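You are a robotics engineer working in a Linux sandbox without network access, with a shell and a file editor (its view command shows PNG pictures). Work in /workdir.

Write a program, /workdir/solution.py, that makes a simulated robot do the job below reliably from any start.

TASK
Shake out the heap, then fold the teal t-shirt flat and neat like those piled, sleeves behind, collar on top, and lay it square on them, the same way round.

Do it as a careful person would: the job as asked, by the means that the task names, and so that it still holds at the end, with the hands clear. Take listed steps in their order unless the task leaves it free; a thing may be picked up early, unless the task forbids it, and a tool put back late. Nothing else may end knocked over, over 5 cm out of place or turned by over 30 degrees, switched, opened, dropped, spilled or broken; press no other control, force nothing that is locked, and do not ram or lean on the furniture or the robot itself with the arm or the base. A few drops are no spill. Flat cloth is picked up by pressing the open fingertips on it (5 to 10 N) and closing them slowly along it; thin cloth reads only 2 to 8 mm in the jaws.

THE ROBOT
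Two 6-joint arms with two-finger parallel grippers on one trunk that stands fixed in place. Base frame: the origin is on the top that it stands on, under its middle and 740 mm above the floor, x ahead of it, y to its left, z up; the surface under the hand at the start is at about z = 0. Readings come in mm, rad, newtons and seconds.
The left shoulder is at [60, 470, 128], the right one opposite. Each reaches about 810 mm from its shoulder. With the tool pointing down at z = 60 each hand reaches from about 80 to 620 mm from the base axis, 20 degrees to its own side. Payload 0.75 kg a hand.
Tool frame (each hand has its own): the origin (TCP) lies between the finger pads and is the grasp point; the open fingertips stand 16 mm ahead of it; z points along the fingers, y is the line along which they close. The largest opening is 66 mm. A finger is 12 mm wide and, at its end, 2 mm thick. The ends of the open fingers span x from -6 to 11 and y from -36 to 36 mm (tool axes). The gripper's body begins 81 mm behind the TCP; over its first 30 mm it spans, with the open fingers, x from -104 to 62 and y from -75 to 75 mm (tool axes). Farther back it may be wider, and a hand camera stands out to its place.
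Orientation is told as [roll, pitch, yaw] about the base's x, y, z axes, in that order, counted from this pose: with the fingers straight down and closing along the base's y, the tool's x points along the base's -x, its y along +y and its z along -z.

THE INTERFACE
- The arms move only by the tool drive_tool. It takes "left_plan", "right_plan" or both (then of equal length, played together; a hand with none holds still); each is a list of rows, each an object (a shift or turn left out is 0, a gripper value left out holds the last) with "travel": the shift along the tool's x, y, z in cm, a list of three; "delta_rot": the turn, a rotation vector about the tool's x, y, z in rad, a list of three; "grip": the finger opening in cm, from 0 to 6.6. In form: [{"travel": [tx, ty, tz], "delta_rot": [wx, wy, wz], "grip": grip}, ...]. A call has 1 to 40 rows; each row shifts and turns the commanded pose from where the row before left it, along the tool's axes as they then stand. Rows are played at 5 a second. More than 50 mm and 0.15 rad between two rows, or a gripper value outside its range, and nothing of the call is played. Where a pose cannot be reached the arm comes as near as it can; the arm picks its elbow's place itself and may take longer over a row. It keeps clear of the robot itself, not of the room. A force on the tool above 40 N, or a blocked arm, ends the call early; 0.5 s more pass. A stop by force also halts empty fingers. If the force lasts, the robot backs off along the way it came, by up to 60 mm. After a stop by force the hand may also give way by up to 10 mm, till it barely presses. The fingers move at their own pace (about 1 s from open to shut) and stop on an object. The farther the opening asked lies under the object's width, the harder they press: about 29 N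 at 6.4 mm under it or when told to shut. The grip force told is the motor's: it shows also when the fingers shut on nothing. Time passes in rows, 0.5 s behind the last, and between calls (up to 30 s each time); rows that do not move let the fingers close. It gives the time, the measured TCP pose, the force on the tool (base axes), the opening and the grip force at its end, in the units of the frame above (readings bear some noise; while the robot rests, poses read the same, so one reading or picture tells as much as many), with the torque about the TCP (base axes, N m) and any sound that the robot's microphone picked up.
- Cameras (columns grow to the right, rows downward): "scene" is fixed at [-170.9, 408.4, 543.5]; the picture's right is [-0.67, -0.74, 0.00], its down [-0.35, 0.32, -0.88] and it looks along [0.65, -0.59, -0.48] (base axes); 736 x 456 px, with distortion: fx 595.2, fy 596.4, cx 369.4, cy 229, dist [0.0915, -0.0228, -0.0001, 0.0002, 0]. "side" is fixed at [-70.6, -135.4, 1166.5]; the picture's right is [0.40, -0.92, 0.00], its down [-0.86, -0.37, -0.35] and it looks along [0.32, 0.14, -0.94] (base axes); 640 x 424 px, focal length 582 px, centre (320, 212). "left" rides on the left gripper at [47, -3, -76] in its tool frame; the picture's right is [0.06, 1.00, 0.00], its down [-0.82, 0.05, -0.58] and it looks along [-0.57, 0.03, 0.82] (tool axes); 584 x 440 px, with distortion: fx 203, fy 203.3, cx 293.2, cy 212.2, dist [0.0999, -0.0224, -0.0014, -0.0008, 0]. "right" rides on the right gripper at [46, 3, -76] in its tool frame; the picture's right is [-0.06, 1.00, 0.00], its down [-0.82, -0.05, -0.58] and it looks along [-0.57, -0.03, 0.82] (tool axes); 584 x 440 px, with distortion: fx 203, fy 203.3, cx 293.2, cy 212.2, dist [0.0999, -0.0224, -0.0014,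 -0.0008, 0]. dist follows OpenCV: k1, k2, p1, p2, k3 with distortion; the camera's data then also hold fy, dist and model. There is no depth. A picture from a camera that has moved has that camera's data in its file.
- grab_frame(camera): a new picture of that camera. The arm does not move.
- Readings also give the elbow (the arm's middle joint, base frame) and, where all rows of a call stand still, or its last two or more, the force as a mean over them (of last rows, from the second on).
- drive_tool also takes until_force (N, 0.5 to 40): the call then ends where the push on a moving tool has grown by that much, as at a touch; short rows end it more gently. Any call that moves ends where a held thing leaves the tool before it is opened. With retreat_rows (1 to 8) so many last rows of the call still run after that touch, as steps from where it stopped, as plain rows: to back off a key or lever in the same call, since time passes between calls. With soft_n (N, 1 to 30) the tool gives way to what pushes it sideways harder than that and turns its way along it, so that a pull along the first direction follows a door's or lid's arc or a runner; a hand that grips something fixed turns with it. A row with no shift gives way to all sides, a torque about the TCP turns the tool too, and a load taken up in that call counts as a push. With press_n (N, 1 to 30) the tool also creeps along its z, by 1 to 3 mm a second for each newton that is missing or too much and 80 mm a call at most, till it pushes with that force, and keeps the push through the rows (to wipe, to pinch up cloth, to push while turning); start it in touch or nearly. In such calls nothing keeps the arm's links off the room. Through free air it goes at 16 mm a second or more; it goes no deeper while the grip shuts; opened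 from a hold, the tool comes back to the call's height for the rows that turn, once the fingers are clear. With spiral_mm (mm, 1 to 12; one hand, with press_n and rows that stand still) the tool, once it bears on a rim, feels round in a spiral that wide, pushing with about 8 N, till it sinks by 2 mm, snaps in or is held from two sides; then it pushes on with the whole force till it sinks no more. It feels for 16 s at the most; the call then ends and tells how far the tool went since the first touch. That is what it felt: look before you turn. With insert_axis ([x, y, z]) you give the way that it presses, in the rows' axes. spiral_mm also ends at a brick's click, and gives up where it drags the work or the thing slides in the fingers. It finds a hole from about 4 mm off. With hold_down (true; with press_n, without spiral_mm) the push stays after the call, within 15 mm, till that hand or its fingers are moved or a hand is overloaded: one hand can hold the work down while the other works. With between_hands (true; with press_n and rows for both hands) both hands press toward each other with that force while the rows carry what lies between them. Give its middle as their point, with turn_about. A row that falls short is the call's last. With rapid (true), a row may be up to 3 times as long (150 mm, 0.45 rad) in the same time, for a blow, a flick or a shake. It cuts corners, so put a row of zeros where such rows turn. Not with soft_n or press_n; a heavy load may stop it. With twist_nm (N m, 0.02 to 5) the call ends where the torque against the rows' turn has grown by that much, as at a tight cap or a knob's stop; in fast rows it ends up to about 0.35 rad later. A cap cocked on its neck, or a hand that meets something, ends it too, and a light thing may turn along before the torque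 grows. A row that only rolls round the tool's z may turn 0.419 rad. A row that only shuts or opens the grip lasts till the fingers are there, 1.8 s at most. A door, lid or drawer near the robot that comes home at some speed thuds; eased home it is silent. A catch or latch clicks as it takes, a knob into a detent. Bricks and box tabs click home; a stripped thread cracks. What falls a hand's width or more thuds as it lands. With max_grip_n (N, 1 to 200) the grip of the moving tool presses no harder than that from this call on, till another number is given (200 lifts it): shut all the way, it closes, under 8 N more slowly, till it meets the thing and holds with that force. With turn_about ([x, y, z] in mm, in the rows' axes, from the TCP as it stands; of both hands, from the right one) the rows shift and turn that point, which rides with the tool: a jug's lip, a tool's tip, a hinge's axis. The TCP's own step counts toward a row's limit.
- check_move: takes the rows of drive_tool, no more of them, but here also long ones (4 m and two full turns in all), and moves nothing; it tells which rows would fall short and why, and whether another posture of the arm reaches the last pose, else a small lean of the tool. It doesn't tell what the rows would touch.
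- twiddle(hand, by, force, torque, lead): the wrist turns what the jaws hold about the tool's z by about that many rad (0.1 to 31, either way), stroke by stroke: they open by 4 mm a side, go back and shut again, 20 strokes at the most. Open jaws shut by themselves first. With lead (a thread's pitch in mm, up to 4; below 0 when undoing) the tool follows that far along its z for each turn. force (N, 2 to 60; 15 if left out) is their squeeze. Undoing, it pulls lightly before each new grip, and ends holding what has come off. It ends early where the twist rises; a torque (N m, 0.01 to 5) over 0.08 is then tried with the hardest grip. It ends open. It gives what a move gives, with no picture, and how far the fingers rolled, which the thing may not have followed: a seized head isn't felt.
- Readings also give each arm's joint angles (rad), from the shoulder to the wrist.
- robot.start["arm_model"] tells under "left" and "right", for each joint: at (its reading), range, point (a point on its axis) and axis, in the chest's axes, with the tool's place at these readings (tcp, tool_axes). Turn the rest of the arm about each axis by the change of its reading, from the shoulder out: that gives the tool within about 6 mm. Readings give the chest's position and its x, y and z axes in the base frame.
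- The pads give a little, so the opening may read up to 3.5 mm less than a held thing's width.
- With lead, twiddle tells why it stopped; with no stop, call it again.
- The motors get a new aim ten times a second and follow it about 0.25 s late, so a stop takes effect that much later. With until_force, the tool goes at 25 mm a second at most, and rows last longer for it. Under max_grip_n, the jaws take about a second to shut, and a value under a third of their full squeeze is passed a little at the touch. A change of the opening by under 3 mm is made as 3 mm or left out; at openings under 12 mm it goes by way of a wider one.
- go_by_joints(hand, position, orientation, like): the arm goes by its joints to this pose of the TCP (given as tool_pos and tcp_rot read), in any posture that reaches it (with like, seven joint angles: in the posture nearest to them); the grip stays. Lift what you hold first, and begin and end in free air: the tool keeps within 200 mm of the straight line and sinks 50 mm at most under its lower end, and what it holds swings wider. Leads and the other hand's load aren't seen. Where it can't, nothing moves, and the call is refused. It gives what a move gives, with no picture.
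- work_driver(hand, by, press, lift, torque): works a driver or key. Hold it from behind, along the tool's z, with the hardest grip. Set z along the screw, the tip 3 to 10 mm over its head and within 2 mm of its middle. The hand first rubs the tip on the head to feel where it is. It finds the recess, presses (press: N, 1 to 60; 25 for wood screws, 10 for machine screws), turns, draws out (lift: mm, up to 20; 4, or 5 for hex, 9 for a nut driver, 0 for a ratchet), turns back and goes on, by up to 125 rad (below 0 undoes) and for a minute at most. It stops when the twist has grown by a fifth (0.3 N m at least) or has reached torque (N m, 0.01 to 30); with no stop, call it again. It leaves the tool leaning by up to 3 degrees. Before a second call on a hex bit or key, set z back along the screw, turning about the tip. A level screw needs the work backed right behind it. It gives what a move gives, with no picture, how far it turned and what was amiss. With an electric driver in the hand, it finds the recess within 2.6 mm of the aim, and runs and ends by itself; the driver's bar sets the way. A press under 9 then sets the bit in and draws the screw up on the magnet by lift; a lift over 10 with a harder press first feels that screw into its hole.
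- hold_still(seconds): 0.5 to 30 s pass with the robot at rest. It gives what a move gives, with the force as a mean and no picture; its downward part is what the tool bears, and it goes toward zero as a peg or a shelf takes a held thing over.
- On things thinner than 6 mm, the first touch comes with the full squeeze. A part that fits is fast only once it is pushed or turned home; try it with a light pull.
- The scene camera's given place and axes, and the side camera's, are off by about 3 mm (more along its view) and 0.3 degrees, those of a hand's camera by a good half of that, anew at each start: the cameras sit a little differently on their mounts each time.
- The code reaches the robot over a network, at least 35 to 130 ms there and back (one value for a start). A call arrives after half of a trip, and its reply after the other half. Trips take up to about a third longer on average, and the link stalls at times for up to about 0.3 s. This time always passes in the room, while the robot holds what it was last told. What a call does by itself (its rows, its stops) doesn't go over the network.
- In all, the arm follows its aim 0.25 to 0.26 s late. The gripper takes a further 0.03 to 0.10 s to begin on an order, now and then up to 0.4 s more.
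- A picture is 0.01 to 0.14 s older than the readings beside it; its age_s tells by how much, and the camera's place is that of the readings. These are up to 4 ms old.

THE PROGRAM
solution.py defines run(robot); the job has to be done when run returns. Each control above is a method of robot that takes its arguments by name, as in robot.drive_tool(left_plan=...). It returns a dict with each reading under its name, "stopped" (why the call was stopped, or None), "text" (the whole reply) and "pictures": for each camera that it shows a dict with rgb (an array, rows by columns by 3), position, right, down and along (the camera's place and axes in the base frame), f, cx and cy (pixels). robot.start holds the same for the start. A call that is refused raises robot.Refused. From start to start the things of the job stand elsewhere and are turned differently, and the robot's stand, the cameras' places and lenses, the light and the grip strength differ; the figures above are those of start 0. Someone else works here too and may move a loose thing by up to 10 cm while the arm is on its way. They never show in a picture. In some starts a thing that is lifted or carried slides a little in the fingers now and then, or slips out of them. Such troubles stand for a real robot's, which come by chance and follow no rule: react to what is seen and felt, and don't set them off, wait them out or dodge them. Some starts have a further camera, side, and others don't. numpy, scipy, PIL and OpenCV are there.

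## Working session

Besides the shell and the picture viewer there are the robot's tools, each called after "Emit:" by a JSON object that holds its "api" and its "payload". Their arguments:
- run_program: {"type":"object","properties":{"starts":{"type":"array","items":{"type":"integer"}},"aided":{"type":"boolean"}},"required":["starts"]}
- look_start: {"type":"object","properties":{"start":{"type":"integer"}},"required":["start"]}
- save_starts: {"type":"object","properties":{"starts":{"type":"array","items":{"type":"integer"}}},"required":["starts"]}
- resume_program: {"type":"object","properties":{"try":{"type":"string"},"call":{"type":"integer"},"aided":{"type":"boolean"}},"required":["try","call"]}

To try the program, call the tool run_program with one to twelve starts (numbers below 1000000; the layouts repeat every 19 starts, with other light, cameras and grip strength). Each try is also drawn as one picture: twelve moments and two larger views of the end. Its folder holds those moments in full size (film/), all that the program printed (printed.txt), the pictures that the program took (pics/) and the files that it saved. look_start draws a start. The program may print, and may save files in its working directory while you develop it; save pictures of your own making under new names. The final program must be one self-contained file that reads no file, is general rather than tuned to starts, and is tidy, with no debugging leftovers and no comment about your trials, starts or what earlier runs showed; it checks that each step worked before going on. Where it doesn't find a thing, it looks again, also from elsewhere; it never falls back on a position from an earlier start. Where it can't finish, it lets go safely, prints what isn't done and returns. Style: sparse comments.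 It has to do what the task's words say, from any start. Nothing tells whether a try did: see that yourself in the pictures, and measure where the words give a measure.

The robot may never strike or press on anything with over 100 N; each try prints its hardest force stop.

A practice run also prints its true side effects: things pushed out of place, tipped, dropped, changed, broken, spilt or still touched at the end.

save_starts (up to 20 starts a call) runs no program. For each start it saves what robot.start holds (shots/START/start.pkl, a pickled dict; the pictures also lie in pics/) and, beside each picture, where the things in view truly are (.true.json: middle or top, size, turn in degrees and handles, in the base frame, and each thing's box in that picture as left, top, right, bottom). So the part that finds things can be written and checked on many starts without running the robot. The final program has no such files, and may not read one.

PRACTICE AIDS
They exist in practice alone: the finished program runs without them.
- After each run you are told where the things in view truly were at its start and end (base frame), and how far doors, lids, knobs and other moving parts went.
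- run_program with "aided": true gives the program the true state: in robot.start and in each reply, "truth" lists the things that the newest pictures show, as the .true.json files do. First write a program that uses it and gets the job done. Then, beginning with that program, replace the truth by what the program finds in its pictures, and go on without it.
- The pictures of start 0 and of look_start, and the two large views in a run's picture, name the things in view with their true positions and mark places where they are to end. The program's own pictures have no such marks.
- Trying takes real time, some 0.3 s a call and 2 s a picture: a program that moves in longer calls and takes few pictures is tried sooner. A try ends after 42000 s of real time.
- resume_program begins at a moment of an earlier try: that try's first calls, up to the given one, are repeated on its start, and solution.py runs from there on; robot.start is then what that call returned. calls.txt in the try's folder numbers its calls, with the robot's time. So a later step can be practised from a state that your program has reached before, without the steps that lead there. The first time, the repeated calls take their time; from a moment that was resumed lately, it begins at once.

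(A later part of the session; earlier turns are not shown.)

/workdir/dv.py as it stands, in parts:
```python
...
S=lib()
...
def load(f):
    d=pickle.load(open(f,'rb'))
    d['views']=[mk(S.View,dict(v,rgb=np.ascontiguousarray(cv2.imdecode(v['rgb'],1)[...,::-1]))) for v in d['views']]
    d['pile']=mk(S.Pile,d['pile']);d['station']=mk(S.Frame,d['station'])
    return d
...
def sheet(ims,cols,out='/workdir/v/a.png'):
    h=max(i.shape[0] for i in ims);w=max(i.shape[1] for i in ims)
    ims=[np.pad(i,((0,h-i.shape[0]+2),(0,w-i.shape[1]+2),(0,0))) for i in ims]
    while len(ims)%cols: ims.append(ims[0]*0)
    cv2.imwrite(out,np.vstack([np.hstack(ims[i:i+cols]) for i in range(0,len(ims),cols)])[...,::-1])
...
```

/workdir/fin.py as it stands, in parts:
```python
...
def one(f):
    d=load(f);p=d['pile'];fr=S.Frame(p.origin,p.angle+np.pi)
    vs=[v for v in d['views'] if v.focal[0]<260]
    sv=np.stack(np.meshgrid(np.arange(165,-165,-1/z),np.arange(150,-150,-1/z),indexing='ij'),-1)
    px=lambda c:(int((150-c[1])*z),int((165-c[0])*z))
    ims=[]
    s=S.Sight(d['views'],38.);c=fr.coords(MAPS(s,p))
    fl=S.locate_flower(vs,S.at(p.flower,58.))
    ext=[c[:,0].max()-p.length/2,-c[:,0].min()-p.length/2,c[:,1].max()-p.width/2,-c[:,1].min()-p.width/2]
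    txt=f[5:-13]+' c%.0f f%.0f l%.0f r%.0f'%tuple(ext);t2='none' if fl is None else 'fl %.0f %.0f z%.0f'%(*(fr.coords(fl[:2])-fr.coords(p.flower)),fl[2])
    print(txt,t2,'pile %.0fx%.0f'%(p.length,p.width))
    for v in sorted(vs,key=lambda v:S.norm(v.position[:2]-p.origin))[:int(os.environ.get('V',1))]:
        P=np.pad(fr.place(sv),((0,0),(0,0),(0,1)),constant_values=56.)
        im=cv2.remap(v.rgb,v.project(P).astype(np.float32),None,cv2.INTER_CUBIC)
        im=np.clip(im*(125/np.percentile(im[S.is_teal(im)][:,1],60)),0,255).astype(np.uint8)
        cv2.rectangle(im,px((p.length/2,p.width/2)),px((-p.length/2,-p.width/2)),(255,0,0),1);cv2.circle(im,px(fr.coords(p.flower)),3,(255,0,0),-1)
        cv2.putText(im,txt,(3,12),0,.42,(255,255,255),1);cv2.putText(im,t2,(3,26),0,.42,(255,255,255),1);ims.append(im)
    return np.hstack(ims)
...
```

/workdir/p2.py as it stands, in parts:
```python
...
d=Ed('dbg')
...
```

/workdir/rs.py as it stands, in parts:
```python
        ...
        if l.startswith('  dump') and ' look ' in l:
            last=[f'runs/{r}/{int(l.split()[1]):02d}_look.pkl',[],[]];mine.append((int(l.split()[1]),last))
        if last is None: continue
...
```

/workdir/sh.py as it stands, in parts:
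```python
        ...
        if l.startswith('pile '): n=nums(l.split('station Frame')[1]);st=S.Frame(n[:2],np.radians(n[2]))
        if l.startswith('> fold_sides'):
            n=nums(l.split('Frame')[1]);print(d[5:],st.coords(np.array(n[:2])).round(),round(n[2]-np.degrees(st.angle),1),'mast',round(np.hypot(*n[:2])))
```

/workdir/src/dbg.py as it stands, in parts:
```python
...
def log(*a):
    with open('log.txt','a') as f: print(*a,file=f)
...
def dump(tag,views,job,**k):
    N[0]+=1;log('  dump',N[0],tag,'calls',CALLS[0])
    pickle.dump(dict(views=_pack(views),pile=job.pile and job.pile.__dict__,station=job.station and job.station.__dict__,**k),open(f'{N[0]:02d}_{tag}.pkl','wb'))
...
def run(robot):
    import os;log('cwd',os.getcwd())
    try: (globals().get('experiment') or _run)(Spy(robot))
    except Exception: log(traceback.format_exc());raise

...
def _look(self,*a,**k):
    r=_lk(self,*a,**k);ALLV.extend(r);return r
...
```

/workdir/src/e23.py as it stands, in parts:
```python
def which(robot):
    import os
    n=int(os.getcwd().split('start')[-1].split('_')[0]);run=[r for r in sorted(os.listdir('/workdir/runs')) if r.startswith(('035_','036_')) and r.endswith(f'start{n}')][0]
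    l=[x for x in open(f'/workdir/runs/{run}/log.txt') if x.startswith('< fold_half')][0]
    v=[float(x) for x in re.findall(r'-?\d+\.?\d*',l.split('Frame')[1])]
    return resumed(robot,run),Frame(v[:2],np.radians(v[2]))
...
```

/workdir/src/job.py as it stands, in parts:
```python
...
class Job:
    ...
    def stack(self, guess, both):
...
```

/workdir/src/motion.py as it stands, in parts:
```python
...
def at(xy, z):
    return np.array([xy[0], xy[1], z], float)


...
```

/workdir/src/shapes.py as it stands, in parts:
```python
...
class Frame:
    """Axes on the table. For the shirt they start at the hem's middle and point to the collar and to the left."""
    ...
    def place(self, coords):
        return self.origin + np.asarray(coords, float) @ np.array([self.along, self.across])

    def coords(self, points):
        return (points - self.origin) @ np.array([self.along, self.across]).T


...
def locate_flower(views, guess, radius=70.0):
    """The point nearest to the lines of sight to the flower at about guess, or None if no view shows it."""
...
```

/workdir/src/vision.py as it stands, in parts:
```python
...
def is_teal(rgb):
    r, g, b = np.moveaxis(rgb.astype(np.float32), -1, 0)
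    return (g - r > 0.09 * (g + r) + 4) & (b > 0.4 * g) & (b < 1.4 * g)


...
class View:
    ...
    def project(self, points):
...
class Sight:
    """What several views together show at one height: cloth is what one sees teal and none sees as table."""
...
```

Emit:
{"api": "run_program", "payload": {"starts": [76,78,80,84,85,87,88,89,90,92,93,96]}}

```text
start 76: the program ran to its end; ended at 739 s after 528 calls; force stops 0; side effects: none; picture: runs/038_start76/film.png
truly, at the start (base frame, mm): teal t-shirt middle [247.0, 31.0, 32.0], its own corners (two of the hem, then the upper outer ends) [[301.0, -27.0, 1.0], [249.0, 23.0, 1.0], [292.0, 132.0, 1.0], [223.0, -60.0, 1.0]], the middle of its top edge [212.0, 110.0, 5.0], 21% lying open; folded teal t-shirt middle [506.0, 256.0, 31.0], turned 69.0 degrees; folded teal t-shirt middle [508.0, 253.0, 10.0], turned 67.0 degrees
truly, at the end (base frame, mm): teal t-shirt middle [532.0, 244.0, 57.0], its own corners (two of the hem, then the upper outer ends) [[434.0, 216.0, 52.0], [482.0, 305.0, 43.0], [476.0, 266.0, 58.0], [498.0, 223.0, 61.0]], the middle of its top edge [433.0, 306.0, 43.0], 26% lying open; folded teal t-shirt middle [506.0, 256.0, 31.0], turned 70.0 degrees; folded teal t-shirt middle [508.0, 253.0, 10.0], turned 67.0 degrees
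The shirt on the pile is not neat: it hangs over the pile's edge; its front is pleated
stopped in row 4 (left hand): the held thing left the tool
no room for a hand
The shirt on the pile is not neat: it hangs over the pile's edge; its front is pleated
The shirt on the pile is not neat: it hangs over the pile's edge

start 78: the program ran to its end; ended at 275 s after 182 calls; force stops 0; side effects: none; picture: runs/038_start78/film.png
truly, at the start (base frame, mm): teal t-shirt middle [236.0, -39.0, 32.0], its own corners (two of the hem, then the upper outer ends) [[309.0, -70.0, 1.0], [241.0, -46.0, 1.0], [236.0, 71.0, 1.0], [251.0, -133.0, 1.0]], the middle of its top edge [171.0, 18.0, 5.0], 21% lying open; folded teal t-shirt middle [473.0, 191.0, 31.0], turned 47.0 degrees; folded teal t-shirt middle [471.0, 187.0, 10.0], turned 45.0 degrees
truly, at the end (base frame, mm): teal t-shirt middle [480.0, 181.0, 55.0], its own corners (two of the hem, then the upper outer ends) [[385.0, 212.0, 52.0], [479.0, 289.0, 45.0], [436.0, 175.0, 67.0], [477.0, 243.0, 46.0]], the middle of its top edge [424.0, 286.0, 43.0], 29% lying open; folded teal t-shirt middle [473.0, 191.0, 31.0], turned 47.0 degrees; folded teal t-shirt middle [471.0, 187.0, 10.0], turned 45.0 degrees

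start 80: the program ran to its end; ended at 831 s after 532 calls; force stops 1, the hardest at 42 N; side effects: none; picture: runs/038_start80/film.png
truly, at the start (base frame, mm): teal t-shirt middle [249.0, -155.0, 32.0], its own corners (two of the hem, then the upper outer ends) [[174.0, -127.0, 1.0], [244.0, -149.0, 1.0], [254.0, -265.0, 1.0], [229.0, -62.0, 1.0]], the middle of its top edge [316.0, -209.0, 5.0], 20% lying open; folded teal t-shirt middle [301.0, -481.0, 31.0], turned -92.0 degrees; folded teal t-shirt middle [300.0, -481.0, 10.0], turned -95.0 degrees
truly, at the end (base frame, mm): teal t-shirt middle [239.0, 3.0, 11.0], its own corners (two of the hem, then the upper outer ends) [[283.0, 185.0, 2.0], [194.0, 155.0, 5.0], [203.0, -141.0, 21.0], [428.0, 36.0, 11.0]], the middle of its top edge [256.0, -149.0, 2.0], 61% lying open; folded teal t-shirt middle [303.0, -483.0, 31.0], turned -92.0 degrees; folded teal t-shirt middle [300.0, -481.0, 10.0], turned -95.0 degrees
stopped in row 9 (right hand): the held thing left the tool
out of reach, approached as far as the arm can: row 1 (row 1: the arm would meet the robot's body
The shirt on the pile is not neat: it lies off the pile's middle; its front is pleated
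stopped in row 3 (right hand): the force on the tool passed its limit at 42 N (the readings are from after the stop)
The shirt on the pile is not neat: it hangs over the pile's edge; it lies off the pile's middle; its front is pleated
Not done: the shirt does not lie neatly folded on the pile.

start 84: the program ran to its end; ended at 784 s after 527 calls; force stops 0; side effects: none; picture: runs/038_start84/film.png
truly, at the start (base frame, mm): teal t-shirt middle [275.0, -76.0, 32.0], its own corners (two of the hem, then the upper outer ends) [[323.0, -139.0, 1.0], [276.0, -84.0, 1.0], [328.0, 20.0, 1.0], [242.0, -165.0, 1.0]], the middle of its top edge [246.0, 6.0, 5.0], 21% lying open; folded teal t-shirt middle [493.0, 154.0, 31.0], turned 79.0 degrees; folded teal t-shirt middle [498.0, 152.0, 10.0], turned 76.0 degrees
truly, at the end (base frame, mm): teal t-shirt middle [189.0, -76.0, 12.0], its own corners (two of the hem, then the upper outer ends) [[268.0, 0.0, 17.0], [207.0, 106.0, 8.0], [385.0, -59.0, 11.0], [-8.0, -217.0, 1.0]], the middle of its top edge [190.0, -164.0, 6.0], 53% lying open; folded teal t-shirt middle [493.0, 154.0, 31.0], turned 79.0 degrees; folded teal t-shirt middle [498.0, 152.0, 10.0], turned 76.0 degrees
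The shirt on the pile is not neat: it hangs over the pile's edge
Not done: the shirt does not lie neatly folded on the pile.

start 85: the program ran to its end; ended at 817 s after 534 calls; force stops 0; side effects: none; picture: runs/038_start85/film.png
truly, at the start (base frame, mm): teal t-shirt middle [280.0, 44.0, 32.0], its own corners (two of the hem, then the upper outer ends) [[307.0, 118.0, 1.0], [286.0, 49.0, 1.0], [170.0, 37.0, 1.0], [372.0, 64.0, 1.0]], the middle of its top edge [226.0, -24.0, 5.0], 20% lying open; folded teal t-shirt middle [50.0, 224.0, 31.0], turned 145.0 degrees; folded teal t-shirt middle [57.0, 218.0, 10.0], turned 143.0 degrees
truly, at the end (base frame, mm): teal t-shirt middle [63.0, 230.0, 56.0], its own corners (two of the hem, then the upper outer ends) [[33.0, 173.0, 46.0], [8.0, 204.0, 47.0], [88.0, 174.0, 64.0], [56.0, 184.0, 51.0]], the middle of its top edge [-15.0, 134.0, 46.0], 27% lying open; folded teal t-shirt middle [50.0, 224.0, 31.0], turned 145.0 degrees; folded teal t-shirt middle [57.0, 218.0, 10.0], turned 143.0 degrees
The shirt on the pile is not neat: it lies off the pile's middle
a hand has no cloth

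start 87: the program ran to its end; ended at 792 s after 511 calls; force stops 0; side effects: none; picture: runs/038_start87/film.png
truly, at the start (base frame, mm): teal t-shirt middle [275.0, 33.0, 32.0], its own corners (two of the hem, then the upper outer ends) [[353.0, 46.0, 1.0], [282.0, 30.0, 1.0], [216.0, 127.0, 1.0], [337.0, -38.0, 1.0]], the middle of its top edge [189.0, 48.0, 5.0], 20% lying open; folded teal t-shirt middle [368.0, 384.0, 31.0], turned 110.0 degrees; folded teal t-shirt middle [370.0, 380.0, 10.0], turned 108.0 degrees
truly, at the end (base frame, mm): teal t-shirt middle [309.0, 13.0, 5.0], its own corners (two of the hem, then the upper outer ends) [[107.0, -158.0, 21.0], [99.0, 131.0, 6.0], [385.0, 178.0, 8.0], [397.0, -186.0, 8.0]], the middle of its top edge [512.0, 24.0, 2.0], 91% lying open; folded teal t-shirt middle [368.0, 384.0, 31.0], turned 110.0 degrees; folded teal t-shirt middle [370.0, 380.0, 10.0], turned 108.0 degrees
The shirt on the pile is not neat: it hangs over the pile's edge; it lies off the pile's middle
Not done: the shirt does not lie neatly folded on the pile.

start 88: the program ran to its end; ended at 290 s after 181 calls; force stops 0; side effects: none; picture: runs/038_start88/film.png
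truly, at the start (base frame, mm): teal t-shirt middle [279.0, -36.0, 32.0], its own corners (two of the hem, then the upper outer ends) [[350.0, 0.0, 1.0], [287.0, -36.0, 1.0], [194.0, 35.0, 1.0], [360.0, -84.0, 1.0]], the middle of its top edge [193.0, -49.0, 5.0], 21% lying open; folded teal t-shirt middle [249.0, 295.0, 31.0], turned 73.0 degrees; folded teal t-shirt middle [251.0, 291.0, 10.0], turned 70.0 degrees
truly, at the end (base frame, mm): teal t-shirt middle [262.0, 291.0, 56.0], its own corners (two of the hem, then the upper outer ends) [[162.0, 274.0, 48.0], [212.0, 357.0, 56.0], [238.0, 265.0, 62.0], [251.0, 356.0, 64.0]], the middle of its top edge [147.0, 330.0, 43.0], 27% lying open; folded teal t-shirt middle [250.0, 296.0, 31.0], turned 73.0 degrees; folded teal t-shirt middle [251.0, 291.0, 10.0], turned 70.0 degrees

start 89: the program ran to its end; ended at 282 s after 178 calls; force stops 0; side effects: none; picture: runs/038_start89/film.png
truly, at the start (base frame, mm): teal t-shirt middle [150.0, -70.0, 32.0], its own corners (two of the hem, then the upper outer ends) [[215.0, -116.0, 1.0], [153.0, -78.0, 1.0], [173.0, 37.0, 1.0], [146.0, -165.0, 1.0]], the middle of its top edge [99.0, -1.0, 5.0], 20% lying open; folded teal t-shirt middle [333.0, 121.0, 31.0], turned 59.0 degrees; folded teal t-shirt middle [328.0, 114.0, 10.0], turned 56.0 degrees
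truly, at the end (base frame, mm): teal t-shirt middle [342.0, 112.0, 57.0], its own corners (two of the hem, then the upper outer ends) [[272.0, 72.0, 51.0], [324.0, 225.0, 44.0], [312.0, 157.0, 49.0], [308.0, 130.0, 52.0]], the middle of its top edge [220.0, 171.0, 43.0], 30% lying open; folded teal t-shirt middle [333.0, 121.0, 31.0], turned 59.0 degrees; folded teal t-shirt middle [328.0, 114.0, 10.0], turned 56.0 degrees

start 90: the program ran to its end; ended at 803 s after 535 calls; force stops 0; side effects: none; picture: runs/038_start90/film.png
truly, at the start (base frame, mm): teal t-shirt middle [254.0, 26.0, 32.0], its own corners (two of the hem, then the upper outer ends) [[333.0, 31.0, 1.0], [261.0, 22.0, 1.0], [204.0, 124.0, 1.0], [310.0, -51.0, 1.0]], the middle of its top edge [170.0, 47.0, 5.0], 21% lying open; folded teal t-shirt middle [344.0, 372.0, 31.0], turned 74.0 degrees; folded teal t-shirt middle [346.0, 369.0, 10.0], turned 71.0 degrees
truly, at the end (base frame, mm): teal t-shirt middle [344.0, 369.0, 57.0], its own corners (two of the hem, then the upper outer ends) [[278.0, 365.0, 43.0], [344.0, 421.0, 46.0], [300.0, 417.0, 53.0], [244.0, 285.0, 28.0]], the middle of its top edge [228.0, 379.0, 42.0], 28% lying open; folded teal t-shirt middle [345.0, 372.0, 31.0], turned 74.0 degrees; folded teal t-shirt middle [346.0, 369.0, 10.0], turned 71.0 degrees
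The shirt on the pile is not neat: it lies off the pile's middle
The shirt on the pile is not neat: it hangs over the pile's edge; it lies off the pile's middle; its front is pleated

start 92: the program ran to its end; ended at 696 s after 502 calls; force stops 0; side effects: none; picture: runs/038_start92/film.png
truly, at the start (base frame, mm): teal t-shirt middle [211.0, -30.0, 32.0], its own corners (two of the hem, then the upper outer ends) [[260.0, -92.0, 1.0], [212.0, -37.0, 1.0], [264.0, 67.0, 1.0], [180.0, -119.0, 1.0]], the middle of its top edge [182.0, 52.0, 5.0], 21% lying open; folded teal t-shirt middle [421.0, 180.0, 31.0], turned 60.0 degrees; folded teal t-shirt middle [416.0, 173.0, 10.0], turned 57.0 degrees
truly, at the end (base frame, mm): teal t-shirt middle [437.0, 165.0, 58.0], its own corners (two of the hem, then the upper outer ends) [[334.0, 178.0, 47.0], [386.0, 250.0, 54.0], [386.0, 194.0, 69.0], [413.0, 191.0, 57.0]], the middle of its top edge [348.0, 225.0, 43.0], 27% lying open; folded teal t-shirt middle [421.0, 180.0, 31.0], turned 60.0 degrees; folded teal t-shirt middle [416.0, 173.0, 10.0], turned 57.0 degrees
the folded shirt is not square or not of the pile's size

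start 93: the program ran to its end; ended at 293 s after 192 calls; force stops 0; side effects: none; picture: runs/038_start93/film.png
truly, at the start (base frame, mm): teal t-shirt middle [150.0, -70.0, 32.0], its own corners (two of the hem, then the upper outer ends) [[196.0, -134.0, 1.0], [150.0, -77.0, 1.0], [206.0, 25.0, 1.0], [114.0, -157.0, 1.0]], the middle of its top edge [124.0, 13.0, 5.0], 21% lying open; folded teal t-shirt middle [425.0, 170.0, 31.0], turned 51.0 degrees
truly, at the end (base frame, mm): teal t-shirt middle [441.0, 152.0, 55.0], its own corners (two of the hem, then the upper outer ends) [[339.0, 180.0, 55.0], [434.0, 252.0, 55.0], [432.0, 124.0, 55.0], [441.0, 199.0, 62.0]], the middle of its top edge [364.0, 246.0, 43.0], 28% lying open; folded teal t-shirt middle [425.0, 170.0, 31.0], turned 51.0 degrees; folded teal t-shirt middle [420.0, 166.0, 10.0], turned 48.0 degrees

start 96: the program crashed; ended at 365 s after 250 calls; force stops 0; side effects: daisy tee is still touched; picture: runs/038_start96/film.png
truly, at the start (base frame, mm): teal t-shirt middle [254.0, -69.0, 32.0], its own corners (two of the hem, then the upper outer ends) [[315.0, -119.0, 1.0], [256.0, -76.0, 1.0], [284.0, 37.0, 1.0], [242.0, -163.0, 1.0]], the middle of its top edge [207.0, 4.0, 5.0], 20% lying open; folded teal t-shirt middle [520.0, 136.0, 31.0], turned 43.0 degrees; folded teal t-shirt middle [521.0, 134.0, 10.0], turned 41.0 degrees
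truly, at the end (base frame, mm): teal t-shirt middle [250.0, -289.0, 201.0], its own corners (two of the hem, then the upper outer ends) [[202.0, -361.0, 108.0], [178.0, -346.0, 374.0], [179.0, -327.0, 178.0], [319.0, -170.0, 1.0]], the middle of its top edge [288.0, -306.0, 74.0], 20% lying open; folded teal t-shirt middle [520.0, 136.0, 31.0], turned 43.0 degrees; folded teal t-shirt middle [521.0, 134.0, 10.0], turned 41.0 degrees
The shirt on the pile is not neat: it hangs over the pile's edge
stopped in row 3 (left hand): the held thing left the tool
Traceback (most recent call last):
  File "solution.py", line 1891, in run
    try: (globals().get('experiment') or _run)(Spy(robot))
         ~~~~~~~~~~~~~~~~~~~~~~~~~~~~~~~~~~~~~^^^^^^^^^^^^
  File "solution.py", line 1802, in run
    if job.advance():
       ~~~~~~~~~~~^^
  File "solution.py", line 1787, in advance
    self.spread()
    ~~~~~~~~~~~^^
  File "solution.py", line 1844, in g
    try: r=f(self,*a,**k)
           ~^^^^^^^^^^^^^
  File "solution.py", line 1319, in spread
    middle, half = self.shake_out(self.take_pair(grasps), (150, 175, 190, 203, 214), 440)
                   ~~~~~~~~~~~~~~^^^^^^^^^^^^^^^^^^^^^^^^^^^^^^^^^^^^^^^^^^^^^^^^^^^^^^^^
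  File "solution.py", line 1276, in shake_out
    self.carry(self.abreast(middle, half, shakes), speed=600, rapid=True)
    ~~~~~~~~~~^^^^^^^^^^^^^^^^^^^^^^^^^^^^^^^^^^^^^^^^^^^^^^^^^^^^^^^^^^^
  File "solution.py", line 1125, in carry
    self.go(self.eased(paths), **options)
    ~~~~~~~^^^^^^^^^^^^^^^^^^^^^^^^^^^^^^
  File "solution.py", line 1880, in _go2
    try: return _go(self,paths,*a,**k)
                ~~~^^^^^^^^^^^^^^^^^^^
  File "solution.py", line 327, in go
    self.call(self.robot.drive_tool, **options,
    ~~~~~~~~~^^^^^^^^^^^^^^^^^^^^^^^^^^^^^^^^^^
  File "solution.py", line 259, in call
    self.reply = control(**arguments)
                 ~~~~~~~^^^^^^^^^^^^^
  File "solution.py", line 1875, in drive_tool
    if odd: log('  TEXT',CALLS[0],len(next(iter(k.values()))),'rows',*odd)
                                  ~~~^^^^^^^^^^^^^^^^^^^^^^^^
TypeError: object of type 'bool' has no len()
```

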